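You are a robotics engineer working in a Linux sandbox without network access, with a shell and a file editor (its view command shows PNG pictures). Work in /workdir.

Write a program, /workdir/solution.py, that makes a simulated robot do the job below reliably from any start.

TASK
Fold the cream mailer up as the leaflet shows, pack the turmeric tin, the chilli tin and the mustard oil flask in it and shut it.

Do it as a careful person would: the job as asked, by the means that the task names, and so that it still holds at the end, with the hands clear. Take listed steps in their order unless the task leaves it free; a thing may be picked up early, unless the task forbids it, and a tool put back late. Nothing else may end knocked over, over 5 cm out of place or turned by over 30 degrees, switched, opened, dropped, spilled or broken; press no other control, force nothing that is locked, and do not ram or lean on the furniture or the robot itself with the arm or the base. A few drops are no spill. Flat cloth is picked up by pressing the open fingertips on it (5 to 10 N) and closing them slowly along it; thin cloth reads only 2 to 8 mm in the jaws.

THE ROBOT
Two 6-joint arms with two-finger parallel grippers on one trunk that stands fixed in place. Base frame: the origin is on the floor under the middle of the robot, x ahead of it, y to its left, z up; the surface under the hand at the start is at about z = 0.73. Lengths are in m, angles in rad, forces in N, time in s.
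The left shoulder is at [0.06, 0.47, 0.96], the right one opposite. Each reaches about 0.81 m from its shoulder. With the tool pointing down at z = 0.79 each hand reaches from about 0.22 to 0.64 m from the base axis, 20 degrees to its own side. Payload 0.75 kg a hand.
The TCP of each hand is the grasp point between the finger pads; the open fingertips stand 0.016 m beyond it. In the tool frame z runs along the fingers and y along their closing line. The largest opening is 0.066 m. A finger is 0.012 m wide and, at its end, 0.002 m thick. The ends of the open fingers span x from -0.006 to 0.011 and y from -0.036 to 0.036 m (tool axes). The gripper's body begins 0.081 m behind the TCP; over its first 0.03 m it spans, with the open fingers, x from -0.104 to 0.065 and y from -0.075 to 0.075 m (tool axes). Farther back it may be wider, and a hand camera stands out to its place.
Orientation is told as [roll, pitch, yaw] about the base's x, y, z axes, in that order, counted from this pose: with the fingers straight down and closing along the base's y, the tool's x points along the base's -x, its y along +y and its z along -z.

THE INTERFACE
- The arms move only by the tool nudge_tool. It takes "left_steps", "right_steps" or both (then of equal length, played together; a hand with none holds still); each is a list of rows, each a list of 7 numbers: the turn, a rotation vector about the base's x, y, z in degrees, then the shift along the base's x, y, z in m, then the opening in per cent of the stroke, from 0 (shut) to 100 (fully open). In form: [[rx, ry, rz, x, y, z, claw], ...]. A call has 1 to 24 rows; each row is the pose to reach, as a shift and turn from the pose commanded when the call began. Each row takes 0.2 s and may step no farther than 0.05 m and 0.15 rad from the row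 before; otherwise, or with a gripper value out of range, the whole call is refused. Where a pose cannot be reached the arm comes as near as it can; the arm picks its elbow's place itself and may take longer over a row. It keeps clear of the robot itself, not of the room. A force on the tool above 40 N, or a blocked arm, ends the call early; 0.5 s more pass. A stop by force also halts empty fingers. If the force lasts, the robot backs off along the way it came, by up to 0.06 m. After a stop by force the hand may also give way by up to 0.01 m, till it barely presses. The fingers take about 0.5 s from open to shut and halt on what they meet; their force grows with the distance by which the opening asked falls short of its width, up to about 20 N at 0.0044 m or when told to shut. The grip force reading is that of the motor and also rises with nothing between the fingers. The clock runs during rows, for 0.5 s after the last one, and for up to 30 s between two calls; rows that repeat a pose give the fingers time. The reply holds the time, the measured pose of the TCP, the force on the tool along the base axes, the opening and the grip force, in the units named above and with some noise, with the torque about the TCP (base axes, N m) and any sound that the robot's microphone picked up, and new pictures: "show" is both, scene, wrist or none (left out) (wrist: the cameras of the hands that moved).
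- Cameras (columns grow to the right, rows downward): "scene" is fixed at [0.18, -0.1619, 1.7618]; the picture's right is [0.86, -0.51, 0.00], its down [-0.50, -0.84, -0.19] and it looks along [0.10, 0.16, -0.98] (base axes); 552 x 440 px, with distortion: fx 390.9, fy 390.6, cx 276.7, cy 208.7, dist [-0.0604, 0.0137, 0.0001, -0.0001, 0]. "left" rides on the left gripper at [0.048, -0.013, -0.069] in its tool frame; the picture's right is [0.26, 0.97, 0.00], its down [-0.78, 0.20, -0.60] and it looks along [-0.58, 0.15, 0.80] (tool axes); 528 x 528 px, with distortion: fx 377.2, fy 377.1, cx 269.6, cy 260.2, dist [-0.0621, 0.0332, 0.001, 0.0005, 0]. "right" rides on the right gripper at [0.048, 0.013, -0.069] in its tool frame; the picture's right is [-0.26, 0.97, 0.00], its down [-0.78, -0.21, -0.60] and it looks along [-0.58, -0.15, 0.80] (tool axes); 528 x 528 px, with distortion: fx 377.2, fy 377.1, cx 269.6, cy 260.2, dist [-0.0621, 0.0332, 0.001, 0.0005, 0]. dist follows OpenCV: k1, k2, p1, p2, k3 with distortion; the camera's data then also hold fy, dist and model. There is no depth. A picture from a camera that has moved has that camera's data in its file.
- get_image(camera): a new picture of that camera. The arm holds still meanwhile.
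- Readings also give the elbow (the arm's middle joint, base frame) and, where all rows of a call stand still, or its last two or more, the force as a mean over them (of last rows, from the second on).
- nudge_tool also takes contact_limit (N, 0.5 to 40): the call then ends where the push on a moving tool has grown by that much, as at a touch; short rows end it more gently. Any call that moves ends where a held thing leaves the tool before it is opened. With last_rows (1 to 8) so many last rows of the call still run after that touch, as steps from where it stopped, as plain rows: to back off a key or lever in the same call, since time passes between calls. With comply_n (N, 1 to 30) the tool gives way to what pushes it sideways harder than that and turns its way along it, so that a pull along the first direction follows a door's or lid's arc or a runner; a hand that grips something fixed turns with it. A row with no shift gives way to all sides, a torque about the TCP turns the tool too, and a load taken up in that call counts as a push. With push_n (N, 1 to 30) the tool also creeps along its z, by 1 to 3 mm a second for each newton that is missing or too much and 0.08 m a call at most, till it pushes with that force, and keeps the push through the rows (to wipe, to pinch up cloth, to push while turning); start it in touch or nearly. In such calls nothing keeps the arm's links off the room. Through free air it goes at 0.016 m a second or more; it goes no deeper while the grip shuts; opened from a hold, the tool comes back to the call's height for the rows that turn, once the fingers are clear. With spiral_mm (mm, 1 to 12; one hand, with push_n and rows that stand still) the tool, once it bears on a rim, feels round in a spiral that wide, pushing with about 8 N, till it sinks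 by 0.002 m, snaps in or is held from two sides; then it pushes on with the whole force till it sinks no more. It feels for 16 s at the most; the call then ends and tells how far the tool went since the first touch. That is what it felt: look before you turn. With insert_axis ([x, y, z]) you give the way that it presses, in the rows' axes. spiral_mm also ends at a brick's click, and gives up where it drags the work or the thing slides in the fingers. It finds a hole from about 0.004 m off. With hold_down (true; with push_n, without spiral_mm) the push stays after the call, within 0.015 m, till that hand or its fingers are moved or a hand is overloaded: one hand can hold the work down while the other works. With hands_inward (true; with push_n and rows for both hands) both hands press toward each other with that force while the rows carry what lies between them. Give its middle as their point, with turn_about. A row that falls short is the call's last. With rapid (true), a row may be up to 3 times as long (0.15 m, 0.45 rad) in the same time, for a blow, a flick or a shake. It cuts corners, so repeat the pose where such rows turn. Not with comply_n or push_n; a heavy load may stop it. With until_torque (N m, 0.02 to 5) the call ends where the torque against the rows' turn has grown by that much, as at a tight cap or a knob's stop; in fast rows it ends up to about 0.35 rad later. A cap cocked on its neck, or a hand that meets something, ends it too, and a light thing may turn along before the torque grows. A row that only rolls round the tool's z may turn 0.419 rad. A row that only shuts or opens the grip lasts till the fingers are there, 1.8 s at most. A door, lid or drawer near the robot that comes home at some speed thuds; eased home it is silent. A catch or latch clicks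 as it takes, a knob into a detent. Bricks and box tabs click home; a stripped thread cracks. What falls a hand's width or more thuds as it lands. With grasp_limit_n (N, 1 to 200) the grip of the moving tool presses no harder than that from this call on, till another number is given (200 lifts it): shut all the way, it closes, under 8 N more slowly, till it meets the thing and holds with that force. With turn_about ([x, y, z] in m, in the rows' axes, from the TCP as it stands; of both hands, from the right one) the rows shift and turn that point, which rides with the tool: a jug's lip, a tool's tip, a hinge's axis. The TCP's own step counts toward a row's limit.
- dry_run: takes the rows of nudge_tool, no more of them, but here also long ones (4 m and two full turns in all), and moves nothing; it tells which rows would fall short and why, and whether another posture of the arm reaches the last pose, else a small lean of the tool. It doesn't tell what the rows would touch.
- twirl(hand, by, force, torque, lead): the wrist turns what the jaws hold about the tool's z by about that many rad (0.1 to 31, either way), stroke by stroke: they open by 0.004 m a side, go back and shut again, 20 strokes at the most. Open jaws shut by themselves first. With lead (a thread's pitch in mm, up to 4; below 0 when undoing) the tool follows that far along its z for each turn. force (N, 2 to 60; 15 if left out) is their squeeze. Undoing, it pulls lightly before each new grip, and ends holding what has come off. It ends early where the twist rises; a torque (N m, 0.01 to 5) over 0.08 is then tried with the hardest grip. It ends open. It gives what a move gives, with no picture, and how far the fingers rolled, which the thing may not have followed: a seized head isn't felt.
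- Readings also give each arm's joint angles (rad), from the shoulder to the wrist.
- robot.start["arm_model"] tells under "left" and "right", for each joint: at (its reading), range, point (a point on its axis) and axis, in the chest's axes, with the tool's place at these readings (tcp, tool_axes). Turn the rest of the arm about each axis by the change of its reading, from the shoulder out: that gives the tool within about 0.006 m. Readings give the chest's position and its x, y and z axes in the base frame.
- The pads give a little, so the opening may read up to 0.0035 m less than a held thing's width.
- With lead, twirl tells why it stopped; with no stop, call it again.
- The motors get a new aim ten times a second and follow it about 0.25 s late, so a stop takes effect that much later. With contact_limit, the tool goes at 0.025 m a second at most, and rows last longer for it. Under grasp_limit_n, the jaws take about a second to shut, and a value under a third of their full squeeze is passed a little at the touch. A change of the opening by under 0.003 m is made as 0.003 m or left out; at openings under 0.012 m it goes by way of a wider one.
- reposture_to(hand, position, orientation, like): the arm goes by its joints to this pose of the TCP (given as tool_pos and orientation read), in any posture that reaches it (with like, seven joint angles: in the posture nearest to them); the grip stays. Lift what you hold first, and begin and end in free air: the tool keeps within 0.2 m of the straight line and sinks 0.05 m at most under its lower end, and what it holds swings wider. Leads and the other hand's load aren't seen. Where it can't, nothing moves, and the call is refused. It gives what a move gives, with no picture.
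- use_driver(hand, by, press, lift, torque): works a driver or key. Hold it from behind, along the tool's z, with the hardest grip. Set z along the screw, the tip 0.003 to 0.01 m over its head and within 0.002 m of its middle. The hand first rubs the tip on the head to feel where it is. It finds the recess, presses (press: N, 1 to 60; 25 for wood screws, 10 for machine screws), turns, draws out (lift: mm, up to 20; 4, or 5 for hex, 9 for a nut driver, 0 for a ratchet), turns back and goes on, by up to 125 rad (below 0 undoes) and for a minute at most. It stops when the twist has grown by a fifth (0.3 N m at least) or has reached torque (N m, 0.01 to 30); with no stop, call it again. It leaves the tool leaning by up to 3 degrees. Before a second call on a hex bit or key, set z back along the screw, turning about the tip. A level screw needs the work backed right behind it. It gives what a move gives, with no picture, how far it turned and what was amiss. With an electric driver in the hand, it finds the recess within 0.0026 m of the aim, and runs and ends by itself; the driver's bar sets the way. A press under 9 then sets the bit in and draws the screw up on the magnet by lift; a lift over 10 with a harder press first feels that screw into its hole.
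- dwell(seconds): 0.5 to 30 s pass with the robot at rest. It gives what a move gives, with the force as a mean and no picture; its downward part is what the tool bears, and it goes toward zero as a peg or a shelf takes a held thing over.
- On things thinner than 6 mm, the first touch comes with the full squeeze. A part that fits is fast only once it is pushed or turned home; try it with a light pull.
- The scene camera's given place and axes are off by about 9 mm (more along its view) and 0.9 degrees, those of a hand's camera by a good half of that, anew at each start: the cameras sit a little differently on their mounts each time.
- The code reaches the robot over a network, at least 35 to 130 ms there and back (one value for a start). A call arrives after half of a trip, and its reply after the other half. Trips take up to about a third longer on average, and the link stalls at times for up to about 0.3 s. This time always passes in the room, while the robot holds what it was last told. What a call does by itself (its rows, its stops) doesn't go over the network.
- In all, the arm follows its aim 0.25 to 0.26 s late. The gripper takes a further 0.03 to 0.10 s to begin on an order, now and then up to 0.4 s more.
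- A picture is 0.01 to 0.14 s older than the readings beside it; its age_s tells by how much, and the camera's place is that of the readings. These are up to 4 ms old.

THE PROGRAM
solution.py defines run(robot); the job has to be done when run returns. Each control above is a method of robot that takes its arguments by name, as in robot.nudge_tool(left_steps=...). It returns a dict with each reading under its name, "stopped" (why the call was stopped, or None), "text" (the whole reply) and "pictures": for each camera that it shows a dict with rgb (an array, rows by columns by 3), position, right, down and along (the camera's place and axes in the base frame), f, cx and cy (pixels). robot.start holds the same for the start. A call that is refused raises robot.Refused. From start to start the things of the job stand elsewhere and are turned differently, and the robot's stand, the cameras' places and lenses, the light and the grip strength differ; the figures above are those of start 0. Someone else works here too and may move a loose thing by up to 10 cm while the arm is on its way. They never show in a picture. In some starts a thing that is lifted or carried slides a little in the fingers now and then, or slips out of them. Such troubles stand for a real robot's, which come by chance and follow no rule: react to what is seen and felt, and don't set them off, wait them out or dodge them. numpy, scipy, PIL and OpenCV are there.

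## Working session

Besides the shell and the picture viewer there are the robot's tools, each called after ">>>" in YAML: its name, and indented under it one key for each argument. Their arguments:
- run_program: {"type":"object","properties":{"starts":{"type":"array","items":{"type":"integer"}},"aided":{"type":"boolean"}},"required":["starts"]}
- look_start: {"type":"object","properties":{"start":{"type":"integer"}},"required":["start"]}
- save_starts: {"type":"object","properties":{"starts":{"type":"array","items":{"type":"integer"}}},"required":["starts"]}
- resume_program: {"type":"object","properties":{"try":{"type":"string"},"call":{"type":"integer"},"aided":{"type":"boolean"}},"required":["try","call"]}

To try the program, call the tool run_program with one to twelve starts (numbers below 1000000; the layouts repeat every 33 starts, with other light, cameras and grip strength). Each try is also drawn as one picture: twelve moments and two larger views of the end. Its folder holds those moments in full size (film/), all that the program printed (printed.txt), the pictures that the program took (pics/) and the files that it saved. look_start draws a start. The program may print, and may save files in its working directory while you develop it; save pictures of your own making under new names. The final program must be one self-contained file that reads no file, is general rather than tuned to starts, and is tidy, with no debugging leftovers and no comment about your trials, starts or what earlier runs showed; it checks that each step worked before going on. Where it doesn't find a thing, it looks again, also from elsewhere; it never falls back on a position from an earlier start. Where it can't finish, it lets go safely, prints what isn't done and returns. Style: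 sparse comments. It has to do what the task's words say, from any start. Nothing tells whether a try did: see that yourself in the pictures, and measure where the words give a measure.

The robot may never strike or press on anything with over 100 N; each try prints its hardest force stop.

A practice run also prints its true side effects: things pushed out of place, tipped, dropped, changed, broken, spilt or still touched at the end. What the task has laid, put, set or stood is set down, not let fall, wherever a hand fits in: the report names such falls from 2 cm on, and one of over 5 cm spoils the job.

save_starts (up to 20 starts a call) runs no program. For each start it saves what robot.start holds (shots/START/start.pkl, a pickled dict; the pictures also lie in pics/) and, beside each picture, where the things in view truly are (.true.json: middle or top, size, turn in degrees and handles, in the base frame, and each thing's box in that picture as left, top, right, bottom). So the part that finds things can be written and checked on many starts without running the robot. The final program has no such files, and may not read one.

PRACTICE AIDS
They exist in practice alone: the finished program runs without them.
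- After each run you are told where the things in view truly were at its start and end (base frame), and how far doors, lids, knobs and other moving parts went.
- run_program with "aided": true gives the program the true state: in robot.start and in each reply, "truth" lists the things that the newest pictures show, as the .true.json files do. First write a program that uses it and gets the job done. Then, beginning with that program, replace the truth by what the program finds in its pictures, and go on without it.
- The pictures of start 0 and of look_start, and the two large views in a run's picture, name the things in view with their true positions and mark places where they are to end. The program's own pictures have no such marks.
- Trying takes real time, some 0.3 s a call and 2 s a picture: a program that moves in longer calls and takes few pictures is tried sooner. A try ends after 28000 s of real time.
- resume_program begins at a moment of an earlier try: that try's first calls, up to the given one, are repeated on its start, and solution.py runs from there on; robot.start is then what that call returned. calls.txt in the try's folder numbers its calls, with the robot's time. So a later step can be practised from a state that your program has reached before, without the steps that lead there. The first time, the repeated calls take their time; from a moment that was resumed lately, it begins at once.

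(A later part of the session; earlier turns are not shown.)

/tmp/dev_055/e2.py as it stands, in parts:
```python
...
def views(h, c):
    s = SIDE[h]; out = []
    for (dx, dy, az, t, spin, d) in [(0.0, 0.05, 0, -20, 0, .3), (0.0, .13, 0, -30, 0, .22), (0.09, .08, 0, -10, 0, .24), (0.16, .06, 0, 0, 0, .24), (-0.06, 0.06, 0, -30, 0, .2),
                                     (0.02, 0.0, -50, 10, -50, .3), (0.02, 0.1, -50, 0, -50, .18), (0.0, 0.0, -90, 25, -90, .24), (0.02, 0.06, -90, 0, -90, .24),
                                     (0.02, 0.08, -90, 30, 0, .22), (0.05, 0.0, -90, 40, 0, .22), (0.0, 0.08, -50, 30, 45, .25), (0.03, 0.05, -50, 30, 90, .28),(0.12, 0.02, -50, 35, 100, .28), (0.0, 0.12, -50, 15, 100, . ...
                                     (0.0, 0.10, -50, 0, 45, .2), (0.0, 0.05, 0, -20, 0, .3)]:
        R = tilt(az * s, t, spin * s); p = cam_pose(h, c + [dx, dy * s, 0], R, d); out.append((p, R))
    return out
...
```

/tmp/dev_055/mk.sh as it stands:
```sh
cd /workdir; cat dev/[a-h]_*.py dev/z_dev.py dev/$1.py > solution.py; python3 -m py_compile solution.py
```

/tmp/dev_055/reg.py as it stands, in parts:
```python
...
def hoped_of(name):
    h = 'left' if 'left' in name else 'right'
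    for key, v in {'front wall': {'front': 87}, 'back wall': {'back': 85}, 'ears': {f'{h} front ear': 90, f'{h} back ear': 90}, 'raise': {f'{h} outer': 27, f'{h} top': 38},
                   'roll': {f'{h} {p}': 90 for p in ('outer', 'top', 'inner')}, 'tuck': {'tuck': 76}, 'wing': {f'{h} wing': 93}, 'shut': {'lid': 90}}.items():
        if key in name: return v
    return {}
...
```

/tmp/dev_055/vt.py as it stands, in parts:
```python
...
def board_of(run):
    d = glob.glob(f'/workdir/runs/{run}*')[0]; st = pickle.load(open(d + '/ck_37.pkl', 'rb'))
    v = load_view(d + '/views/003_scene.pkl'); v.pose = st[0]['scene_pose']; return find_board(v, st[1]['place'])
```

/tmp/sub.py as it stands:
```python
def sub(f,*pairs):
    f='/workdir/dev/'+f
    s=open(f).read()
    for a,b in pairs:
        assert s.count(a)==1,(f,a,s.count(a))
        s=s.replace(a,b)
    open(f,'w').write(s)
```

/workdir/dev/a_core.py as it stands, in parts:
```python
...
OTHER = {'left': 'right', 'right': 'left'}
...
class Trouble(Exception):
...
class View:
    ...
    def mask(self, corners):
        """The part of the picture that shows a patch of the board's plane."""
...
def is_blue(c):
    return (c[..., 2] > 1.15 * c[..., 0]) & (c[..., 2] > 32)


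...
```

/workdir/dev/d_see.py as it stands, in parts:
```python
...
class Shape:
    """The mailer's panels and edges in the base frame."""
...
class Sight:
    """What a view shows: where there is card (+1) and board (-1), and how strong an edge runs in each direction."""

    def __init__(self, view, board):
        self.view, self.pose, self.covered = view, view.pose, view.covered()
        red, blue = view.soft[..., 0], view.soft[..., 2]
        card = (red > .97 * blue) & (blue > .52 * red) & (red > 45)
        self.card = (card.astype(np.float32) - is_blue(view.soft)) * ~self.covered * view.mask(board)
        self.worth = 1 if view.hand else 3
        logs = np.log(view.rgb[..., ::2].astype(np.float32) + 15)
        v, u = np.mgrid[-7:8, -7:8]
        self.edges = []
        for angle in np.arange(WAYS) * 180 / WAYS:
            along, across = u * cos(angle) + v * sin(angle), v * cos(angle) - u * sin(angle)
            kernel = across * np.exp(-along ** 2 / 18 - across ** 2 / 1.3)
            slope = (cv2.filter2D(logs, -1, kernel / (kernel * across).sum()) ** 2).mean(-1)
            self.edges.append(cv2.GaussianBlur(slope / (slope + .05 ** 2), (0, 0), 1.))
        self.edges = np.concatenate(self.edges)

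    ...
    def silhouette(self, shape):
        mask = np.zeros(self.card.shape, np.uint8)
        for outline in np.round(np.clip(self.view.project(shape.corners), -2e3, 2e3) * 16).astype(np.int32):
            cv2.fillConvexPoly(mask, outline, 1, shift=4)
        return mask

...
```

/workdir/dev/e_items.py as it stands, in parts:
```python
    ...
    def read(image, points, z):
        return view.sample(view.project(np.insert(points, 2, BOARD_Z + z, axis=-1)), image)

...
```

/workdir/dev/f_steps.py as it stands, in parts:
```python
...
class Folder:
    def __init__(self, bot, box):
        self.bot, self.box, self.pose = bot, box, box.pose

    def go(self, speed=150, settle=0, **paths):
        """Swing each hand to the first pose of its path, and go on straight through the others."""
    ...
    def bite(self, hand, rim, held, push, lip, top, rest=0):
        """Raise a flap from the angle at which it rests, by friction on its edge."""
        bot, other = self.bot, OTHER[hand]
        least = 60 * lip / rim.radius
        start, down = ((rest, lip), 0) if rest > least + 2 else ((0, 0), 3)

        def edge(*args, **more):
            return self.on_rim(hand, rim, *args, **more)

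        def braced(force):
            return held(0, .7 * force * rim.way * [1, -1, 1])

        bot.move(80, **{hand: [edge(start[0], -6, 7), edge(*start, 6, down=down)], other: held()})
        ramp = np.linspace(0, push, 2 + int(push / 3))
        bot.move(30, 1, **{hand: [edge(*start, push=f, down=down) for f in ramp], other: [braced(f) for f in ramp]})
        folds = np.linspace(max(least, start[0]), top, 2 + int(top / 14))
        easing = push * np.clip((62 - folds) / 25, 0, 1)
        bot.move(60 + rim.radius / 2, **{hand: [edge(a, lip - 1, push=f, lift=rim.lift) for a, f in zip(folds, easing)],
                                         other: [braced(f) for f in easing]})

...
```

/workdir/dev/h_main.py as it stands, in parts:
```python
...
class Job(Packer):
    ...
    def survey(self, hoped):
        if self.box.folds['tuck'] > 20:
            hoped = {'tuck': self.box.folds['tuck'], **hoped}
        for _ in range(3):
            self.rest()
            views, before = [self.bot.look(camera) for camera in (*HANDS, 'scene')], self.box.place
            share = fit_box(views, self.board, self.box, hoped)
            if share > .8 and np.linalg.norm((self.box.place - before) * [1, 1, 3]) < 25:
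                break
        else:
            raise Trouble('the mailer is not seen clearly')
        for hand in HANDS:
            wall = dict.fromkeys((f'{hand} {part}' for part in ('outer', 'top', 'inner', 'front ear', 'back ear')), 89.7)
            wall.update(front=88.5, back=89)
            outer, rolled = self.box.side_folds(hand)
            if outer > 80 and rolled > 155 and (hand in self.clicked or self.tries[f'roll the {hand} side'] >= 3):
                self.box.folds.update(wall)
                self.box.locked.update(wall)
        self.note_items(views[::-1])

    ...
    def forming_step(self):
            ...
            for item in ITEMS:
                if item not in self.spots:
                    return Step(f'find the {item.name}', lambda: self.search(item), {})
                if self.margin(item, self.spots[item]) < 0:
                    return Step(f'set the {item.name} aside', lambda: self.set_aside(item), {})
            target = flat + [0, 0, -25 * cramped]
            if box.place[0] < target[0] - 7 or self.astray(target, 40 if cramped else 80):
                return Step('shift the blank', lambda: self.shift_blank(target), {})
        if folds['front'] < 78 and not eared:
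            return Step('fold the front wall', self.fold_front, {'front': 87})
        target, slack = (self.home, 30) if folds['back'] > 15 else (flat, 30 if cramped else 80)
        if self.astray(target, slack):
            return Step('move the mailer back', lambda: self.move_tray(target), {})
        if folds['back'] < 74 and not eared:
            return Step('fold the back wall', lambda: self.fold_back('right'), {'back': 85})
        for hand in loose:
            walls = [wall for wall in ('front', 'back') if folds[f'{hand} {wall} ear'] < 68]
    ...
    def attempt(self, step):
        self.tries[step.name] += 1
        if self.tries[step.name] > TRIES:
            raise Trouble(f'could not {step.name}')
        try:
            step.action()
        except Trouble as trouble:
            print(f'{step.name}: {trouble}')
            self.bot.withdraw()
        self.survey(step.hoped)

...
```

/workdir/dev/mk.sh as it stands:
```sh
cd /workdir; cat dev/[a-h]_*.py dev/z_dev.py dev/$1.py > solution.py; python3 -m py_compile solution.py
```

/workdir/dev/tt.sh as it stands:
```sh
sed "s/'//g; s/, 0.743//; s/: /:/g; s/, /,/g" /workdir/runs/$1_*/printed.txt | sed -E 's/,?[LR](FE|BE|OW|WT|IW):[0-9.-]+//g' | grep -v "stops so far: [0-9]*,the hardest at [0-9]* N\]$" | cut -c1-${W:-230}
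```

View /tmp/a.png

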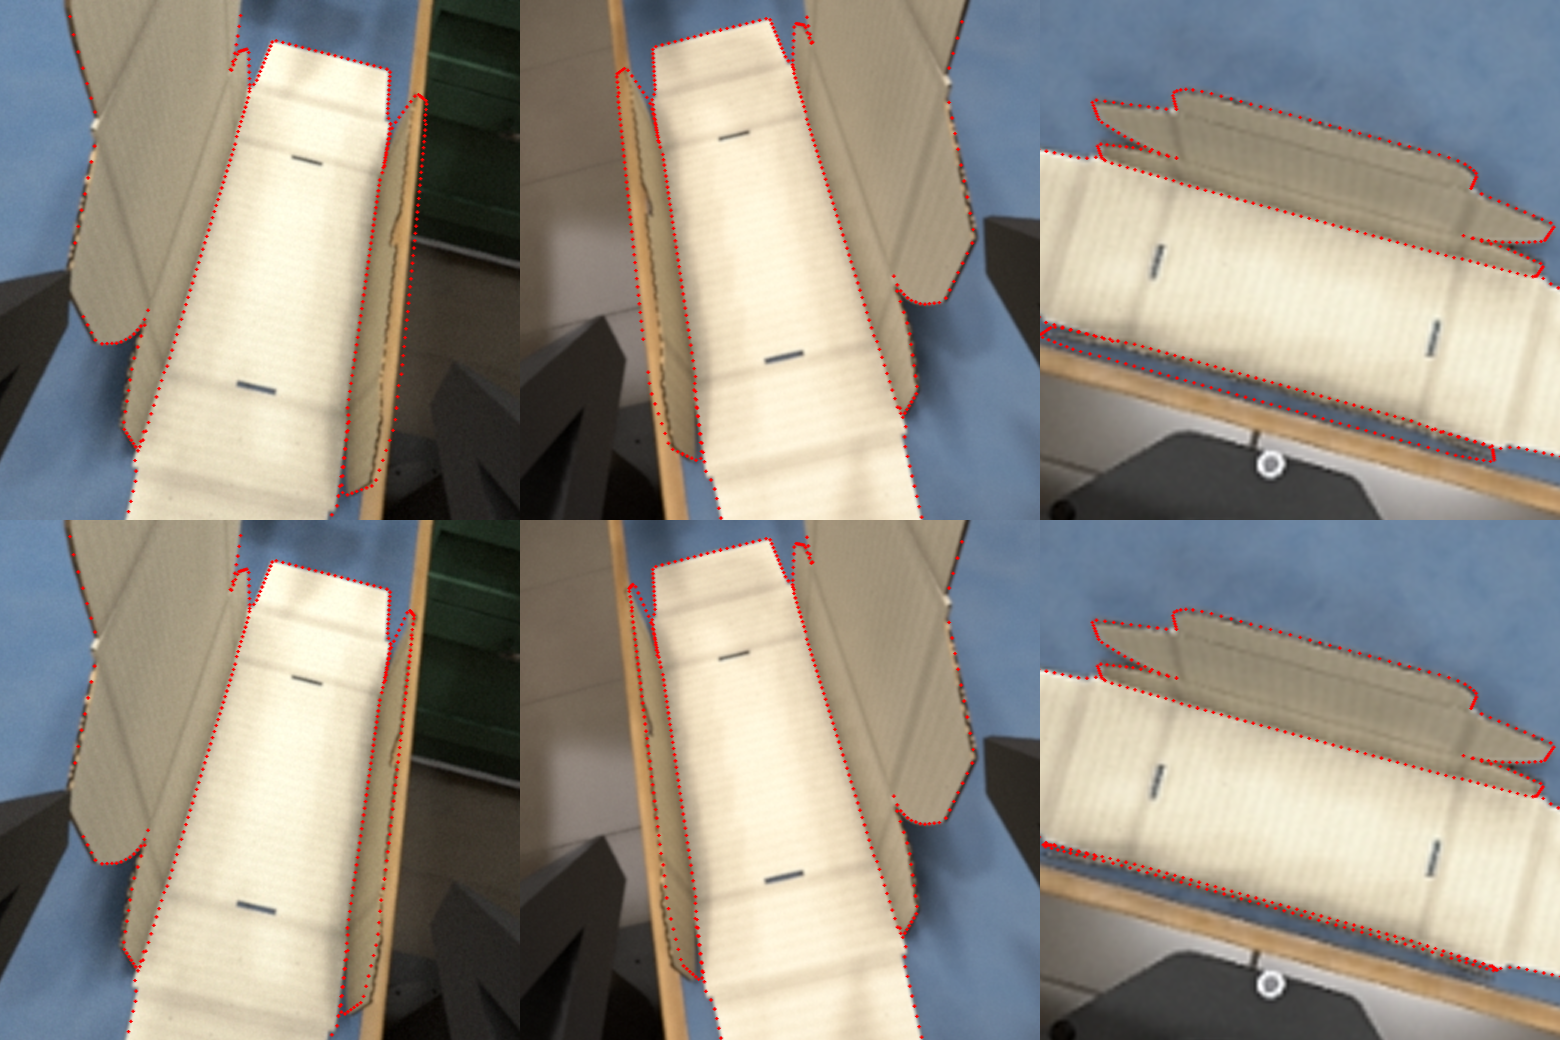

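```bash
cd /workdir; grep -A22 -m1 "STEP pack the chilli" runs/072_start172/printed.txt | cut -c1-170; for s in 172 173 176 178; do grep -A14 "STEP raise" runs/072_start$s/printed.txt | grep -E "^(STEP|SEEN|bite)" | cut -c1-170 | sed -E 's/[LR][FB]E[0-9/-]+ //g'; done | head -90
```

```text
STEP pack the chilli tin
take t510 L [284,241,93] g63 F[-7,2,0] R [-2,171,198] g66 F[1,2,-2] [222]
take t511 L [285,241,92] g63 F[-7,4,0] R [-2,171,198] g66 F[1,1,-1] [223]
take t512 L [288,244,46] g63 F[1,-1,2] R [-2,171,198] g66 F[2,1,-1] [225]
take t519 L [-14,225,88] g63 F[2,-2,-2] R [-2,171,199] g66 F[1,0,-1] [228]
pack the chilli tin: the chilli tin is not where it was
withdraw t520 L [-15,225,88] g63 F[2,-3,-2] R [-2,171,199] g66 F[1,1,-2] [229]
withdraw t523 L [-17,225,199] g63 F[0,-1,-2] R [0,171,224] g66 F[0,0,-3] [230]
rest t532 L [0,171,196] g63 F[4,-2,-2] R [1,170,194] g66 F[0,0,1] [232]
SEEN[235] t532 332,-15,0.1 (330,-14,0,tilt0) t:-3,49 c:252,301 m:99,-347
STEP pack the chilli tin
take t546 L [251,299,94] g63 F[-5,1,0] R [1,171,193] g66 F[-1,0,0] [238]
take t547 L [251,299,94] g63 F[-6,2,2] R [1,171,193] g66 F[-1,0,2] [239]
take t549 L [253,302,46] g63 F[0,-1,1] R [1,171,193] g66 F[0,0,1] [241]
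take t550 L [252,302,9] g63 F[-4,2,2] R [1,171,193] g66 F[0,0,2] [243]
take t553 L [254,302,8] g39 F[-2,1,0] R [1,171,193] g66 F[0,0,0] [244]
pack t561 L [-2,-52,80] g38 F[-3,6,0] R [1,171,192] g66 F[-1,0,0] [246]
pack t564 L [-4,-50,13] g38 F[0,1,5] R [1,171,192] g66 F[0,0,1] [247]
pack t565 L [-2,-52,15] g46 F[-2,4,1] R [0,171,192] g66 F[0,0,1] [248]
pack t570 L [-27,189,147] g46 F[3,-4,-1] R [0,171,192] g66 F[0,1,1] [249]
rest t579 L [0,171,196] g64 F[4,-1,-3] R [0,171,192] g66 F[1,0,0] [251]
SEEN[254] t579 332,-14,0.1 (330,-14,0,tilt0) t:-3,49 c:-4,-53 m:99,-347
STEP pack the mustard oil flask
STEP raise the left side
bite t238 L [-27,206,1] g66 F[-4,4,8] R [-30,42,3] g0 F[-1,-4,19] [105]
bite t239 L [-24,198,1] g66 F[-3,13,11] R [-30,42,3] g0 F[-1,-9,20] [106]
bite t241 L [-24,182,46] g66 F[0,2,-2] R [-30,42,3] g0 F[-2,-9,23] [107]
bite t243 L [-23,205,1] g66 F[-3,6,12] R [-30,42,3] g0 F[-1,-2,20] [109]
bite t244 L [-23,198,1] g66 F[-2,7,7] R [-30,42,3] g0 F[-3,-6,19] [110]
bite t246 L [-24,120,96] g66 F[-3,5,0] R [-30,42,3] g0 F[0,-1,22] [111]
STEP raise the right side
bite t285 L [-30,43,4] g0 F[-3,7,20] R [-24,205,0] g66 F[0,-2,8] [125]
bite t286 L [-30,44,4] g0 F[-4,12,19] R [-25,197,0] g66 F[-3,-8,5] [126]
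bite t288 L [-30,44,4] g0 F[-3,9,19] R [-26,182,45] g66 F[-1,-1,-3] [127]
bite t290 L [-30,43,4] g0 F[-1,3,17] R [-23,205,0] g66 F[-1,-4,7] [129]
bite t291 L [-30,43,4] g0 F[-2,5,17] R [-22,197,1] g66 F[-1,-3,2] [130]
bite t293 L [-30,43,4] g0 F[-1,3,19] R [-25,120,92] g66 F[-2,-4,0] [131]
STEP raise the right side
bite t331 L [-30,43,4] g0 F[0,2,19] R [-24,204,0] g66 F[1,-1,12] [145]
bite t332 L [-30,43,4] g0 F[-3,10,19] R [-23,196,0] g66 F[-2,-11,8] [146]
bite t334 L [-30,43,3] g0 F[-3,10,17] R [-23,182,45] g66 F[0,-4,-2] [147]
bite t336 L [-30,43,4] g0 F[-1,2,16] R [-24,204,0] g66 F[-4,-6,7] [149]
bite t337 L [-30,43,4] g0 F[-2,5,15] R [-24,197,0] g66 F[-2,-5,5] [150]
bite t339 L [-30,43,4] g0 F[0,0,18] R [-22,122,93] g66 F[-3,-4,0] [151]
STEP raise the left side
bite t239 L [-23,204,1] g66 F[1,0,8] R [-30,43,4] g0 F[-1,-4,21] [105]
bite t240 L [-23,198,1] g66 F[-3,13,9] R [-30,43,4] g0 F[-2,-9,21] [106]
bite t242 L [-24,182,46] g66 F[1,2,-1] R [-30,43,4] g0 F[-2,-7,22] [107]
bite t244 L [-25,205,1] g66 F[-1,3,3] R [-30,43,4] g0 F[-2,-3,20] [109]
bite t245 L [-24,198,1] g66 F[-3,9,5] R [-29,43,4] g0 F[-1,-5,20] [110]
bite t247 L [-23,122,96] g66 F[-2,5,0] R [-29,43,4] g0 F[-1,-2,22] [111]
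STEP raise the right side
bite t285 L [-29,43,3] g0 F[-2,4,18] R [-24,204,1] g66 F[1,-2,8] [125]
bite t287 L [-30,43,3] g0 F[-3,12,18] R [-23,197,1] g66 F[-3,-9,9] [126]
bite t288 L [-30,43,4] g0 F[-2,9,16] R [-25,181,44] g66 F[0,-2,-3] [127]
bite t290 L [-30,43,3] g0 F[0,1,16] R [-25,206,1] g66 F[-4,-6,9] [129]
bite t291 L [-29,43,3] g0 F[0,4,20] R [-23,198,1] g66 F[-2,-6,9] [130]
bite t293 L [-30,42,4] g0 F[-2,3,19] R [-25,121,94] g66 F[-2,-3,0] [131]
STEP raise the right side
bite t332 L [-30,43,4] g0 F[-2,6,18] R [-23,204,1] g66 F[1,-1,8] [145]
bite t334 L [-30,43,4] g0 F[-3,10,22] R [-23,197,0] g66 F[-2,-10,6] [146]
bite t335 L [-30,43,4] g0 F[-2,9,22] R [-24,183,45] g66 F[0,-2,-3] [147]
bite t337 L [-30,43,3] g0 F[-2,4,16] R [-25,205,1] g66 F[-2,-4,6] [149]
bite t338 L [-30,43,4] g0 F[-1,7,16] R [-23,198,1] g66 F[-3,-5,6] [150]
bite t340 L [-30,43,4] g0 F[0,0,19] R [-24,121,94] g66 F[-3,-4,0] [151]
STEP raise the left side
bite t295 L [-23,203,1] g66 F[1,-2,0] R [-30,43,3] g0 F[-2,-3,21] [130]
bite t297 L [-24,198,0] g66 F[-2,10,5] R [-30,43,3] g0 F[-1,-10,22] [131]
bite t298 L [-26,181,48] g66 F[0,0,-2] R [-30,42,3] g0 F[-1,-7,22] [132]
bite t301 L [-27,207,0] g66 F[-4,5,7] R [-30,43,3] g0 F[-1,-1,17] [134]
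bite t302 L [-24,198,1] g66 F[-4,7,6] R [-30,42,3] g0 F[-2,-4,16] [135]
bite t304 L [-24,119,96] g66 F[-3,5,0] R [-30,42,3] g0 F[0,-1,18] [136]
STEP raise the left side
bite t342 L [-24,205,1] g66 F[2,1,6] R [-31,42,3] g0 F[-2,-4,18] [150]
bite t344 L [-23,198,0] g66 F[-1,10,6] R [-31,42,3] g0 F[-2,-7,19] [151]
bite t345 L [-23,182,45] g66 F[-1,3,-2] R [-31,42,3] g0 F[-1,-7,18] [152]
bite t348 L [-25,206,0] g66 F[-3,5,7] R [-31,42,3] g0 F[0,0,19] [154]
bite t349 L [-23,197,0] g66 F[-3,6,6] R [-31,42,3] g0 F[-4,-6,19] [155]
bite t351 L [-24,120,94] g66 F[-2,5,0] R [-31,42,3] g0 F[-2,-4,19] [156]
STEP raise the right side
bite t391 L [-29,43,4] g0 F[-1,3,20] R [-23,204,0] g66 F[-1,-2,7] [170]
bite t392 L [-29,43,4] g0 F[-1,8,22] R [-22,200,0] g66 F[-2,-13,7] [171]
bite t394 L [-29,43,3] g0 F[-1,7,21] R [-23,183,45] g66 F[0,-2,-3] [172]
bite t396 L [-29,43,3] g0 F[1,0,18] R [-21,206,1] g66 F[-3,-6,11] [174]
bite t398 L [-30,43,3] g0 F[-3,7,18] R [-22,198,1] g66 F[0,-5,4] [175]
bite t400 L [-29,43,4] g0 F[0,0,19] R [-24,119,94] g66 F[-2,-4,1] [176]
STEP raise the left side
bite t266 L [-24,205,0] g66 F[0,0,1] R [-31,43,3] g0 F[-4,-5,21] [114]
bite t267 L [-24,198,0] g66 F[-2,12,3] R [-31,42,3] g0 F[-5,-12,22] [115]
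bite t268 L [-27,181,47] g66 F[0,0,-2] R [-30,42,3] g0 F[-3,-7,23] [116]
bite t271 L [-25,204,0] g66 F[-3,5,6] R [-31,42,3] g0 F[-2,-2,21] [118]
bite t272 L [-24,198,0] g66 F[-4,11,6] R [-31,42,3] g0 F[-2,-6,20] [119]
bite t274 L [-25,120,96] g66 F[-2,6,1] R [-31,42,3] g0 F[-1,-2,21] [120]
STEP raise the left side
bite t310 L [-25,205,0] g66 F[-1,3,6] R [-31,43,3] g0 F[-2,-3,22] [134]
bite t312 L [-24,198,0] g66 F[-3,14,5] R [-30,43,3] g0 F[-2,-9,24] [135]
bite t313 L [-24,182,46] g66 F[1,2,-3] R [-30,42,3] g0 F[-3,-8,24] [136]
bite t315 L [-24,204,0] g66 F[-1,3,4] R [-30,42,3] g0 F[-2,-2,20] [138]
bite t316 L [-24,198,0] g66 F[-3,8,2] R [-30,42,3] g0 F[-2,-6,19] [139]
bite t318 L [-24,122,96] g66 F[-2,6,0] R [-30,42,3] g0 F[-1,-2,20] [140]
STEP raise the right side
bite t357 L [-30,43,3] g0 F[-1,3,20] R [-26,204,1] g66 F[-1,-1,4] [154]
bite t358 L [-30,43,3] g0 F[-3,14,18] R [-25,198,0] g66 F[-7,-11,7] [155]
bite t360 L [-30,43,3] g0 F[-4,11,18] R [-25,183,45] g66 F[0,0,-4] [156]
bite t362 L [-30,43,3] g0 F[1,-2,16] R [-25,205,0] g66 F[-4,-4,8] [158]
bite t363 L [-30,43,3] g0 F[0,2,16] R [-24,198,0] g66 F[-2,-6,9] [159]
bite t365 L [-30,43,3] g0 F[-3,3,15] R [-24,119,94] g66 F[-3,-4,1] [160]
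STEP raise the right side
bite t403 L [-31,43,3] g0 F[-4,5,19] R [-24,203,0] g66 F[1,-2,7] [174]
bite t404 L [-31,43,3] g0 F[-6,15,20] R [-24,198,0] g66 F[-3,-10,4] [175]
bite t406 L [-30,43,3] g0 F[-4,14,19] R [-24,182,44] g66 F[0,-3,-3] [176]
bite t408 L [-31,43,3] g0 F[-1,-1,17] R [-26,204,0] g66 F[-3,-3,5] [178]
bite t409 L [-30,43,3] g0 F[-2,5,16] R [-25,198,0] g66 F[-4,-5,5] [179]
```

```bash
cd /workdir; for s in 072_start172 072_start173 072_start176 072_start178 071_start154; do awk '/^STEP/{st=$0} /^SEEN/{if(st~/raise/) print st, $0}' runs/$s/printed.txt | sed -E 's/[LR][FB]E[0-9/-]+ //g; s/ t:.*//; s/STEP raise the//' ; echo; done; grep -A12 -m1 "STEP raise the left" runs/072_start178/printed.txt | cut -c1-120; awk '/STEP raise the left/{n++} n==2' runs/072_start178/printed.txt | head -14 | cut -c1-120
```

```text
 left side SEEN[121] t263 338,-16,0.3 (336,-16,0,tilt0) FW81 BW83 LOW29/28 LWT35/35 LIW3/6
 right side SEEN[141] t311 337,-15,0.3 (335,-14,0,tilt0) FW82 BW82 LOW29/28 LWT35/35 LIW3/6
 right side SEEN[161] t356 337,-14,0.3 (335,-13,0,tilt0) FW84 BW82 LOW29/28 LWT35/35 LIW3/6 ROW31/27 RWT9/33 RIW21/3

 left side SEEN[121] t264 339,-67,-0.3 (337,-64,0,tilt0) FW86 BW84 LOW31/29 LWT29/34 LIW5/5
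 right side SEEN[141] t311 338,-65,-0.3 (336,-62,0,tilt0) FW85 BW83 LOW30/28 LWT30/33 LIW6/5 RIW-4/-0
 right side SEEN[161] t358 337,-63,-0.3 (335,-60,0,tilt0) FW85 BW83 LOW29/28 LWT31/33 LIW7/5 ROW35/28 RWT11/35 RIW15/4

 left side SEEN[146] t322 340,-13,1.0 (344,-15,1,tilt0) FW85 BW83 LIW-4/-1 RLW3/1
 left side SEEN[166] t369 339,-14,0.9 (344,-16,1,tilt0) FW84 BW82 LOW31/29 LWT27/34 LIW7/3
 right side SEEN[186] t418 337,-12,0.9 (342,-14,1,tilt0) FW84 BW81 LOW30/29 LWT27/34 LIW7/3 ROW31/27 RWT31/39 RIW7/6

 left side SEEN[130] t291 340,-115,0.2 (337,-114,1,tilt0) FW85 BW82 LWT4/2 LIW-4/1
 left side SEEN[150] t335 340,-116,0.2 (337,-115,0,tilt0) FW85 BW82 LOW33/31 LWT29/31 LIW1/3
 right side SEEN[170] t382 339,-114,0.2 (337,-113,1,tilt0) FW85 BW82 LOW32/30 LWT30/31 LIW2/3
 right side SEEN[190] t428 338,-112,0.2 (335,-111,0,tilt0) FW85 BW82 LOW31/30 LWT30/31 LIW2/3 ROW28/27 RWT32/34 RIW4/5

 left side SEEN[228] t439 338,-20,0.6 (337,-18,1,tilt0) FW85 BW82 LOW9 LWT-1/9 LIW5/3
 left side SEEN[244] t479 337,-21,0.5 (336,-19,1,tilt0) FW85 BW81 LOW32/30 LWT11/34 LIW27/6
 right side SEEN[264] t524 336,-20,0.5 (335,-19,1,tilt0) FW85 BW82 LOW31/29 LWT11/34 LIW27/6 ROW30/28 RWT12/30 RIW20/4

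STEP raise the left side
raise_side t264 L [-24,205,45] g66 F[0,0,1] R [-31,43,3] g0 F[-3,-6,21] [113]
bite t266 L [-24,205,0] g66 F[0,0,1] R [-31,43,3] g0 F[-4,-5,21] [114]
bite t267 L [-24,198,0] g66 F[-2,12,3] R [-31,42,3] g0 F[-5,-12,22] [115]
bite t268 L [-27,181,47] g66 F[0,0,-2] R [-30,42,3] g0 F[-3,-7,23] [116]
let_go t270 L [-25,208,17] g66 F[-2,0,1] R [-31,42,3] g0 F[-2,-4,25] [117]
bite t271 L [-25,204,0] g66 F[-3,5,6] R [-31,42,3] g0 F[-2,-2,21] [118]
bite t272 L [-24,198,0] g66 F[-4,11,6] R [-31,42,3] g0 F[-2,-6,20] [119]
bite t274 L [-25,120,96] g66 F[-2,6,1] R [-31,42,3] g0 F[-1,-2,21] [120]
raise_side t275 L [-23,117,49] g17 F[1,-1,2] R [-30,42,3] g0 F[-2,-3,20] [121]
raise_side t276 L [-24,114,46] g4 F[3,-7,-2] R [-30,42,3] g0 F[-2,-3,20] [122]
raise_side t278 L [-24,142,9] g4 F[1,0,2] R [-30,42,3] g0 F[-1,-3,20] [123]
raise_side t280 L [-25,160,109] g40 F[0,0,-3] R [-31,42,3] g0 F[-1,-1,19] [124]
STEP raise the left side
raise_side t309 L [-24,205,48] g66 F[1,-1,1] R [-31,43,3] g0 F[-2,-2,22] [133]
bite t310 L [-25,205,0] g66 F[-1,3,6] R [-31,43,3] g0 F[-2,-3,22] [134]
bite t312 L [-24,198,0] g66 F[-3,14,5] R [-30,43,3] g0 F[-2,-9,24] [135]
bite t313 L [-24,182,46] g66 F[1,2,-3] R [-30,42,3] g0 F[-3,-8,24] [136]
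let_go t314 L [-22,208,17] g66 F[0,-1,1] R [-31,42,3] g0 F[-2,-3,21] [137]
bite t315 L [-24,204,0] g66 F[-1,3,4] R [-30,42,3] g0 F[-2,-2,20] [138]
bite t316 L [-24,198,0] g66 F[-3,8,2] R [-30,42,3] g0 F[-2,-6,19] [139]
bite t318 L [-24,122,96] g66 F[-2,6,0] R [-30,42,3] g0 F[-1,-2,20] [140]
raise_side t320 L [-24,118,47] g17 F[0,0,2] R [-30,42,3] g0 F[-2,-3,21] [141]
raise_side t321 L [-24,113,47] g4 F[2,-5,0] R [-30,42,3] g0 F[-2,-3,20] [142]
raise_side t323 L [-24,144,10] g5 F[0,1,3] R [-30,42,3] g0 F[-1,-2,20] [143]
raise_side t325 L [-24,159,109] g40 F[0,0,-3] R [-30,42,3] g0 F[-1,-3,21] [144]
raise_side t326 L [-23,191,150] g66 F[2,-6,0] R [-28,41,110] g0 F[0,-1,-2] [145]
```

```bash
cd /workdir; cat > /tmp/v2.py <<'E'
for f in ('lib','sets','vt'): exec(open(f'/workdir/dev/{f}.py').read())
import os
for d in sorted(glob.glob('/workdir/runs/07[02]_*')+glob.glob('/workdir/runs/067_start1[02][189]')+glob.glob('/workdir/runs/057_*')):
    run=os.path.basename(d)
    ns=sorted(int(f.split('ck_')[1][:-4]) for f in glob.glob(d+'/ck_*.pkl'))
    if len(ns)<6: continue
    try: BD=board_of(run)
    except Exception as e: print(run,e); continue
    out=[]
    for k in range(3):
        W,C=[],[]
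        for n in ns[2:-1:3]:
            try: v=views(run,n)[k]
            except Exception: continue
            b=ck(run,n); s=Sight(v,BD); sil=cv2.erode(s.silhouette(Shape(b)),np.ones((7,7)))>0
            r,g,bl=v.soft.transpose(2,0,1)
            c=BD.mean(0); big=c+(BD-c)*1.12
            outside=(v.mask(BD)<.01)&(v.mask(big)>.99)&~s.covered&~sil&(r>110)&(bl<.66*r)
            W.append((bl/r)[outside]); C.append((bl/r)[sil&~s.covered&(r>45)])
        W,C=np.concatenate(W),np.concatenate(C)
        out.append(f"wood {np.percentile(W,[10,50,90]).round(2) if len(W) else ''} card {np.percentile(C,[1,5,50]).round(2)}")
    print(run,*out,sep=' | ')
E
python3 /tmp/v2.py
```

```text
057_start38 | wood [0.46 0.49 0.54] card [0.41 0.61 0.77] | wood [0.45 0.49 0.56] card [0.37 0.61 0.77] | wood [0.45 0.48 0.57] card [0.55 0.68 0.78]
057_start43 | wood [0.47 0.51 0.56] card [0.44 0.62 0.79] | wood [0.47 0.5  0.58] card [0.42 0.62 0.8 ] | wood [0.48 0.51 0.59] card [0.67 0.76 0.87]
057_start47 | wood [0.47 0.51 0.55] card [0.37 0.62 0.75] | wood [0.46 0.5  0.56] card [0.37 0.59 0.75] | wood [0.44 0.48 0.55] card [0.49 0.67 0.77]
057_start61 | wood [0.45 0.49 0.55] card [0.47 0.61 0.78] | wood [0.45 0.49 0.57] card [0.44 0.6  0.77] | wood [0.46 0.49 0.58] card [0.65 0.71 0.81]
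067_start101 | wood [0.44 0.49 0.53] card [0.33 0.6  0.75] | wood [0.47 0.5  0.55] card [0.33 0.6  0.77] | wood [0.44 0.47 0.55] card [0.55 0.67 0.76]
067_start109 | wood [0.44 0.47 0.52] card [0.38 0.62 0.75] | wood [0.45 0.48 0.58] card [0.41 0.6  0.75] | wood [0.44 0.48 0.54] card [0.53 0.68 0.76]
067_start128 | wood [0.46 0.48 0.51] card [0.33 0.61 0.77] | wood [0.46 0.48 0.51] card [0.34 0.6  0.77] | wood [0.46 0.49 0.53] card [0.46 0.72 0.79]
070_start108 | wood [0.46 0.49 0.55] card [0.41 0.62 0.77] | wood [0.46 0.49 0.58] card [0.43 0.6  0.77] | wood [0.45 0.49 0.57] card [0.58 0.69 0.78]
070_start114 | wood [0.46 0.5  0.56] card [0.41 0.61 0.76] | wood [0.46 0.5  0.57] card [0.38 0.61 0.76] | wood [0.48 0.51 0.6 ] card [0.6  0.72 0.81]
070_start130 | wood [0.46 0.49 0.54] card [0.44 0.61 0.77] | wood [0.45 0.48 0.56] card [0.44 0.59 0.76] | wood [0.45 0.49 0.56] card [0.59 0.69 0.77]
070_start154 | wood [0.45 0.48 0.55] card [0.64 0.76 0.81] | wood [0.45 0.48 0.54] card [0.62 0.75 0.8 ] | wood [0.46 0.49 0.54] card [0.79 0.8  0.95]
072_start166 | wood [0.44 0.48 0.53] card [0.32 0.61 0.74] | wood [0.45 0.48 0.59] card [0.35 0.58 0.74] | wood [0.46 0.49 0.57] card [0.57 0.69 0.77]
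072_start169 | wood [0.45 0.48 0.53] card [0.48 0.61 0.78] | wood [0.45 0.47 0.53] card [0.4  0.59 0.77] | wood [0.44 0.48 0.52] card [0.57 0.69 0.78]
072_start171 | wood [0.48 0.52 0.57] card [0.37 0.54 0.76] | wood [0.48 0.52 0.58] card [0.47 0.62 0.77] | wood [0.46 0.5  0.58] card [0.39 0.74 0.79]
072_start172 | wood [0.47 0.51 0.58] card [0.41 0.61 0.74] | wood [0.46 0.49 0.56] card [0.34 0.58 0.74] | wood [0.44 0.47 0.55] card [0.61 0.68 0.75]
072_start173 | wood [0.46 0.5  0.54] card [0.46 0.61 0.76] | wood [0.47 0.5  0.58] card [0.38 0.59 0.77] | wood [0.48 0.51 0.59] card [0.66 0.73 0.81]
072_start176 | wood [0.45 0.49 0.53] card [0.42 0.62 0.79] | wood [0.45 0.48 0.53] card [0.39 0.6  0.79] | wood [0.45 0.49 0.53] card [0.58 0.7  0.83]
072_start177 | wood [0.46 0.49 0.54] card [0.4  0.63 0.78] | wood [0.46 0.49 0.58] card [0.36 0.6  0.78] | wood [0.45 0.48 0.55] card [0.63 0.72 0.78]
072_start178 | wood [0.46 0.49 0.54] card [0.44 0.61 0.77] | wood [0.47 0.5  0.56] card [0.52 0.62 0.78] | wood [0.47 0.5  0.57] card [0.66 0.71 0.79]
```

```bash
cd /workdir; nproc; python3 - <<'E'
exec(open('/tmp/sub.py').read())
sub('d_see.py',("""        self.card = (card.astype(np.float32) - is_blue(view.soft)) * ~self.covered * view.mask(board)
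""","""        wood, on_board = (blue < .56 * red) & (red > 90), view.mask(board)
        self.card = ((card.astype(np.float32) - is_blue(view.soft)) * on_board - wood * (1 - on_board)) * ~self.covered
"""),
("where there is card (+1) and board (-1)","where there is card (+1) and board or table (-1)"))
E
sed -i "s/'tuck': {'tuck': 76}/'tuck': {'tuck': 80}/; s/'shut': {'lid': 90}/'shut': {'lid': 90, 'tuck': 89}/" dev/reg.py
(for r in 072_start171 072_start172 072_start178 070_start154 072_start176 072_start169; do OMP_NUM_THREADS=1 python3 dev/reg.py $r > /tmp/reg_$r.txt 2>&1 & done; wait); cat /tmp/reg_072_start17[128].txt | cut -c1-150
```

```text
2
072 52 fold the front wal 6.2s 1.00 [0. 0. 0.] TRUTH RFE5 LFE5 OLD 
072 71 fold the back wall 10.8s 1.00 [ 0.2  0.1 -0. ] TRUTH RFE6 LFE6 OLD F10
072 88 fold the front wal 11.1s 1.00 [ 0. -0.  0.] TRUTH RFE5 OLD 
072 97 move the mailer ba 5.7s 1.00 [-0. -0.  0.] TRUTH RFE6 OLD 
072 109 fold the back wall 15.5s 0.99 [0.2 0.  0. ] TRUTH RFE6 OLD F12 LFE-3
072 123 fold the front wal 9.2s 1.00 [ 0.1  0.  -0. ] TRUTH T-3 OLD 
072 138 fold the front wal 9.1s 1.00 [-0. -0.  0.] TRUTH LW5 RW6 T17 OLD 
072 153 fold the front wal 8.0s 1.00 [-0.1  0.   0.1] TRUTH LW4 T14 OLD T8
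072 52 fold the front wal 6.0s 0.99 [-0. -0.  0.] TRUTH RFE9 LFE8 OLD 
072 71 fold the back wall 9.3s 0.99 [-0. -0. -0.] TRUTH RFE9 LFE9 OLD 
072 86 fold the right ear 8.8s 0.99 [ 0.1  0.  -0. ] TRUTH LFE9 OLD F6
072 101 fold the left ears 9.1s 1.00 [-0. -0. -0.] TRUTH  OLD 
072 121 raise the left sid 14.8s 1.00 [ 0.1  0.  -0. ] TRUTH  OLD F4
072 141 raise the right si 14.8s 1.00 [ 0.1  0.1 -0. ] TRUTH  OLD F3
072 161 raise the right si 14.9s 1.00 [ 0.  -0.2 -0. ] TRUTH RO4 RT-6 OLD 
072 181 roll the right sid 12.0s 0.99 [-0.  -0.1 -0. ] TRUTH RO-5 RT-3 OLD RO-5 RT-4
072 201 roll the left side 5.0s 0.99 [0. 0. 0.] TRUTH LT-3 LO-5 OLD LBE7 LO-5 LT-4
072 219 pack the turmeric  2.2s 0.99 [-0. -0.  0.] TRUTH  OLD 
072 235 pack the chilli ti 2.3s 0.99 [ 0. -0. -0.] TRUTH  OLD 
072 254 pack the chilli ti 2.5s 0.99 [-0.  -0.1 -0. ] TRUTH  OLD 
072 273 pack the mustard o 2.7s 0.99 [-0. -0. -0.] TRUTH  OLD 
072 287 fold the tuck flap 2.7s 0.99 [ 0.5  0.3 -0.1] TRUTH  OLD 
072 300 fold the right win 2.4s 0.99 [-0. -0.  0.] TRUTH  OLD 
072 313 fold the left wing 3.1s 0.99 [-0.  0. -0.] TRUTH  OLD 
072 330 shut the lid 2.7s 0.99 [ 0.4 -0.1 -0.1] TRUTH  OLD T16
072 46 find the turmeric  3.5s 1.00 [-0.  0. -0.] TRUTH  OLD 
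072 61 fold the front wal 5.7s 1.00 [ 0. -0.  0.] TRUTH RFE9 LFE10 OLD 
072 80 fold the back wall 9.2s 0.99 [-0. -0. -0.] TRUTH RFE9 LFE9 OLD 
072 95 fold the right ear 8.2s 1.00 [ 0. -0.  0.] TRUTH LFE9 OLD 
072 110 fold the left ears 10.2s 1.00 [-0. -0.  0.] TRUTH  OLD 
072 130 raise the left sid 10.8s 1.00 [0. 0. 0.] TRUTH  OLD 
072 150 raise the left sid 15.9s 1.00 [-0.  0.  0.] TRUTH LT-5 OLD 
072 170 raise the right si 12.5s 1.00 [0. 0. 0.] TRUTH  OLD 
072 190 raise the right si 8.8s 1.00 [0. 0. 0.] TRUTH  OLD 
072 207 roll the right sid 11.7s 0.99 [-0.  -0.1 -0. ] TRUTH  OLD RBE7
072 225 roll the left side 6.6s 0.99 [-0. -0.  0.] TRUTH  OLD LBE8
072 234 move the tray 2.0s 0.99 [0.  0.1 0. ] TRUTH  OLD 
072 251 pack the turmeric  2.6s 0.99 [0. 0. 0.] TRUTH  OLD 
072 269 pack the chilli ti 2.2s 0.99 [0. 0. 0.] TRUTH  OLD 
072 288 pack the mustard o 1.8s 0.99 [0. 0. 0.] TRUTH  OLD 
072 302 fold the tuck flap 3.2s 0.99 [0. 0. 0.] TRUTH  OLD 
072 315 fold the right win 1.7s 0.99 [-0.1 -0.3  0. ] TRUTH  OLD 
072 328 fold the left wing 1.4s 0.99 [-0.  0.  0.] TRUTH  OLD 
072 345 shut the lid 1.8s 0.99 [-0.1 -0.1 -0. ] TRUTH T11 OLD 
```

```bash
cd /workdir; cat /tmp/reg_072_start176.txt /tmp/reg_072_start169.txt /tmp/reg_070_start154.txt | grep -v "OLD $" | cut -c1-150; python3 - <<'E'
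exec(open('/tmp/sub.py').read())
sub('h_main.py',("        if folds['front'] < 78 and not eared:","        if folds['front'] < 78 and folds['back'] < 15:"),
("""            raise Trouble(f'could not {step.name}')
""","""            raise Trouble(f'could not {step.name}')
        self.effort = .85 + .15 * self.tries[step.name]
"""))
sub('f_steps.py',("""        self.bot, self.box, self.pose = bot, box, box.pose
""","""        self.bot, self.box, self.pose = bot, box, box.pose
        self.effort = 1
"""),
("""        bot, other = self.bot, OTHER[hand]
        least = 60 * lip / rim.radius
""","""        bot, other, push = self.bot, OTHER[hand], push * self.effort
        least = 60 * lip / rim.radius
"""))
E
sh dev/mk.sh full
```

```text
072 205 roll the right sid 10.3s 0.99 [-0. -0. -0.] TRUTH  OLD RBE5
072 223 roll the left side 6.9s 0.98 [0. 0. 0.] TRUTH LT-4 LO-6 OLD LBE5 LO-6 LT-4
072 165 roll the right sid 12.3s 0.99 [0. 0. 0.] TRUTH RO-6 RT-5 LT-5 OLD RBE4 RO-6 RT-5
072 182 roll the left side 7.2s 0.99 [0. 0. 0.] TRUTH LO-3 LBE5 OLD LBE5 LO-4
070 164 fold the back wall 7.6s 1.00 [-0. -0. -0.] TRUTH  OLD T-4
070 173 fold the back wall 7.5s 1.00 [-0. -0. -0.] TRUTH  OLD T-4
```

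```bash
cd /workdir; sed -i 's/if outer > 80 and rolled > 155/if outer > 77 and rolled > 155/' dev/h_main.py; sh dev/mk.sh full; python3 -c "
for l in (6,16,17,18,19,20,21,23,24,25): print(198+l, end=', ')"
```

```text
204, 214, 215, 216, 217, 218, 219, 221, 222, 223, 
```

>>> run_program:
  starts: [204,214,215,216,217,218,219,221,222,223]
  aided: true

```text
start 204: the program ran to its end; ended at 724 s after 313 calls; force stops 0; side effects: none; picture: runs/073_start204/film.png
truly, at the start (base frame, m): cream mailer middle [0.398, -0.02, 0.743], turned -90.0 degrees; turmeric tin middle [0.483, 0.236, 0.755], turned 112.0 degrees; cream mailer inside top [0.402, -0.02, 0.744], turned -90.0 degrees; chilli tin middle [0.591, 0.256, 0.755], turned -99.0 degrees; mustard oil flask middle [0.441, -0.3, 0.752], turned -21.0 degrees; cream mailer right front ear middle [0.323, -0.13, 0.743], turned to -0.0 degrees (shut 90.0, open 0.0); cream mailer right outer wall middle [0.398, -0.137, 0.743], turned to 0.0 degrees (shut 90.0, open 0.0); cream mailer right wall top middle [0.398, -0.165, 0.743], turned to -0.0 degrees (shut 90.0, open 0.0); cream mailer right inner wall middle [0.398, -0.193, 0.743], turned to -0.0 degrees (shut 90.0, open 0.0); cream mailer front wall middle [0.321, -0.02, 0.743], turned to 0.0 degrees (shut 90.0, open 0.0); cream mailer right back ear middle [0.473, -0.13, 0.743], turned to 0.0 degrees (shut 90.0, open 0.0); cream mailer back wall middle [0.475, -0.02, 0.743], turned to -0.0 degrees (shut 90.0, open 0.0); blue styling board middle [0.463, -0.02, 0.736], turned -90.0 degrees; cream mailer left front ear middle [0.323, 0.09, 0.743], turned to -0.0 degrees (shut 90.0, open 0.0); cream mailer left inner wall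 middle [0.398, 0.153, 0.743], turned to -0.0 degrees (shut 90.0, open 0.0); cream mailer left wall top middle [0.398, 0.125, 0.743], turned to -0.0 degrees (shut 90.0, open 0.0)
truly, at the end (base frame, m): cream mailer left wall top middle [0.338, 0.077, 0.795], turned to 95.5 degrees (shut 90.0, open 0.0); cream mailer right wall top middle [0.335, -0.1, 0.795], turned to 86.6 degrees (shut 90.0, open 0.0); cream mailer left outer wall middle [0.338, 0.079, 0.769], turned to 89.5 degrees (shut 90.0, open 0.0); cream mailer left lid wing middle [0.337, 0.07, 0.774], turned to 93.4 degrees (shut 90.0, open 0.0); cream mailer left inner wall middle [0.338, 0.074, 0.769], turned to 83.7 degrees (shut 90.0, open 0.0); cream mailer right outer wall middle [0.335, -0.103, 0.769], turned to 89.5 degrees (shut 90.0, open 0.0); cream mailer right lid wing middle [0.334, -0.093, 0.774], turned to 93.3 degrees (shut 90.0, open 0.0); cream mailer right inner wall middle [0.335, -0.098, 0.77], turned to 92.6 degrees (shut 90.0, open 0.0); cream mailer lid middle [0.336, -0.012, 0.793], turned to 90.9 degrees (shut 90.0, open 0.0); cream mailer front wall middle [0.285, -0.011, 0.769], turned to 89.0 degrees (shut 90.0, open 0.0); cream mailer tuck flap middle [0.287, -0.011, 0.768], turned to 88.6 degrees (shut 90.0, open 0.0); cream mailer back wall middle [0.387, -0.012, 0.769], turned to 91.4 degrees (shut 90.0, open 0.0); blue styling board middle [0.463, -0.02, 0.736], turned -90.0 degrees
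truly, parts that move: cream mailer right front ear turns from 90 (shut) to 0 (open) degrees: -0 at the start, -26.7 to 160.3 on the way, 89.4 at the end; cream mailer right outer wall turns from 90 (shut) to 0 (open) degrees: 0 at the start, 0 to 90.7 on the way, 89.5 at the end; cream mailer right wall top turns from 90 (shut) to 0 (open) degrees: -0 at the start, -0 to 95.8 on the way, 86.6 at the end; cream mailer right inner wall turns from 90 (shut) to 0 (open) degrees: -0 at the start, -0 to 107.4 on the way, 92.6 at the end; cream mailer front wall turns from 90 (shut) to 0 (open) degrees: 0 at the start, 0 to 148.6 on the way, 89 at the end; cream mailer right back ear turns from 90 (shut) to 0 (open) degrees: 0 at the start, -1.1 to 167.7 on the way, 89.5 at the end; cream mailer back wall turns from 90 (shut) to 0 (open) degrees: -0 at the start, -0 to 143.9 on the way, 91.4 at the end; cream mailer left front ear turns from 90 (shut) to 0 (open) degrees: -0 at the start, -26.7 to 162.7 on the way, 89.4 at the end
                                                                                                                                                                                                                                                                                                                                                                                                                                                                                                                                                                                                                                                                                                                                                                                                                                                                                                                                                                                                                                                                                                                                                                                                                                                                                                                                                                                                              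                                                                                                                                                                                                                                                                                                                                                                                                                                                                                                                                                                                                                                                                                                                                                                                                                                                                                                                                                                                                                                                                                                                                                                                  end

start 214: the program ran to its end; ended at 679 s after 295 calls; force stops 0; side effects: none; picture: runs/073_start214/film.png
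truly, at the start (base frame, m): cream mailer middle [0.348, -0.02, 0.743], turned -90.0 degrees; turmeric tin middle [0.355, 0.231, 0.755], turned 172.0 degrees; cream mailer inside top [0.352, -0.02, 0.744], turned -90.0 degrees; chilli tin middle [0.569, 0.162, 0.755], turned 125.0 degrees; mustard oil flask middle [0.35, -0.264, 0.752], turned -26.0 degrees; cream mailer right outer wall middle [0.348, -0.137, 0.743], turned to 0.0 degrees (shut 90.0, open 0.0); cream mailer right wall top middle [0.348, -0.165, 0.743], turned to -0.0 degrees (shut 90.0, open 0.0); cream mailer right front ear middle [0.273, -0.13, 0.743], turned to -0.0 degrees (shut 90.0, open 0.0); cream mailer left inner wall middle [0.348, 0.153, 0.743], turned to -0.0 degrees (shut 90.0, open 0.0); cream mailer right inner wall middle [0.348, -0.193, 0.743], turned to -0.0 degrees (shut 90.0, open 0.0); cream mailer left wall top middle [0.348, 0.125, 0.743], turned to -0.0 degrees (shut 90.0, open 0.0); cream mailer right back ear middle [0.423, -0.13, 0.743], turned to 0.0 degrees (shut 90.0, open 0.0); cream mailer left outer wall middle [0.348, 0.097, 0.743], turned to 0.0 degrees (shut 90.0, open 0.0); cream mailer front wall middle [0.271, -0.02, 0.743], turned to 0.0 degrees (shut 90.0, open 0.0); cream mailer left back ear middle [0.423, 0.09, 0.743], turned to 0.0 degrees (shut 90.0, open 0.0); cream mailer left front ear middle [0.273, 0.09, 0.743], turned to -0.0 degrees (shut 90.0, open 0.0)
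truly, at the end (base frame, m): cream mailer right wall top middle [0.332, -0.107, 0.795], turned to 95.7 degrees (shut 90.0, open 0.0); cream mailer left wall top middle [0.326, 0.07, 0.795], turned to 96.7 degrees (shut 90.0, open 0.0); cream mailer right outer wall middle [0.332, -0.109, 0.769], turned to 89.5 degrees (shut 90.0, open 0.0); cream mailer right lid wing middle [0.33, -0.1, 0.774], turned to 92.2 degrees (shut 90.0, open 0.0); cream mailer right inner wall middle [0.331, -0.104, 0.769], turned to 83.5 degrees (shut 90.0, open 0.0); cream mailer left outer wall middle [0.326, 0.073, 0.769], turned to 89.5 degrees (shut 90.0, open 0.0); cream mailer left lid wing middle [0.325, 0.063, 0.774], turned to 92.6 degrees (shut 90.0, open 0.0); cream mailer left inner wall middle [0.326, 0.068, 0.769], turned to 82.5 degrees (shut 90.0, open 0.0); cream mailer lid middle [0.328, -0.018, 0.793], turned to 90.9 degrees (shut 90.0, open 0.0); cream mailer front wall middle [0.277, -0.02, 0.769], turned to 89.0 degrees (shut 90.0, open 0.0); cream mailer tuck flap middle [0.279, -0.02, 0.768], turned to 88.7 degrees (shut 90.0, open 0.0); cream mailer back wall middle [0.379, -0.017, 0.769], turned to 91.5 degrees (shut 90.0, open 0.0); blue styling board middle [0.413, -0.02, 0.736], turned -90.0 degrees; red towel middle [0.571, 0.478, 0.755], its own corners [[0.664, 0.406, 0.731], [0.557, 0.498, 0.731], [0.521, 0.412, 0.731], [0.652, 0.522, 0.731]], 21% lying open
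truly, parts that move: cream mailer right outer wall turns from 90 (shut) to 0 (open) degrees: 0 at the start, 0 to 90.9 on the way, 89.5 at the end; cream mailer right wall top turns from 90 (shut) to 0 (open) degrees: -0 at the start, -0 to 97.6 on the way, 95.7 at the end; cream mailer right front ear turns from 90 (shut) to 0 (open) degrees: -0 at the start, -29.8 to 163.7 on the way, 89.4 at the end; cream mailer left inner wall turns from 90 (shut) to 0 (open) degrees: -0 at the start, -0 to 107.1 on the way, 82.5 at the end; cream mailer right inner wall turns from 90 (shut) to 0 (open) degrees: -0 at the start, -0 to 109 on the way, 83.5 at the end; cream mailer left wall top turns from 90 (shut) to 0 (open) degrees: -0 at the start, -1.5 to 102.8 on the way, 96.7 at the end; cream mailer right back ear turns from 90 (shut) to 0 (open) degrees: 0 at the start, -1 to 167.9 on the way, 89.5 at the end; cream mailer left outer wall turns from 90 (shut) to 0 (open) degrees: 0 at the start, -1.5 to 90.5 on the way, 89.5 at the end
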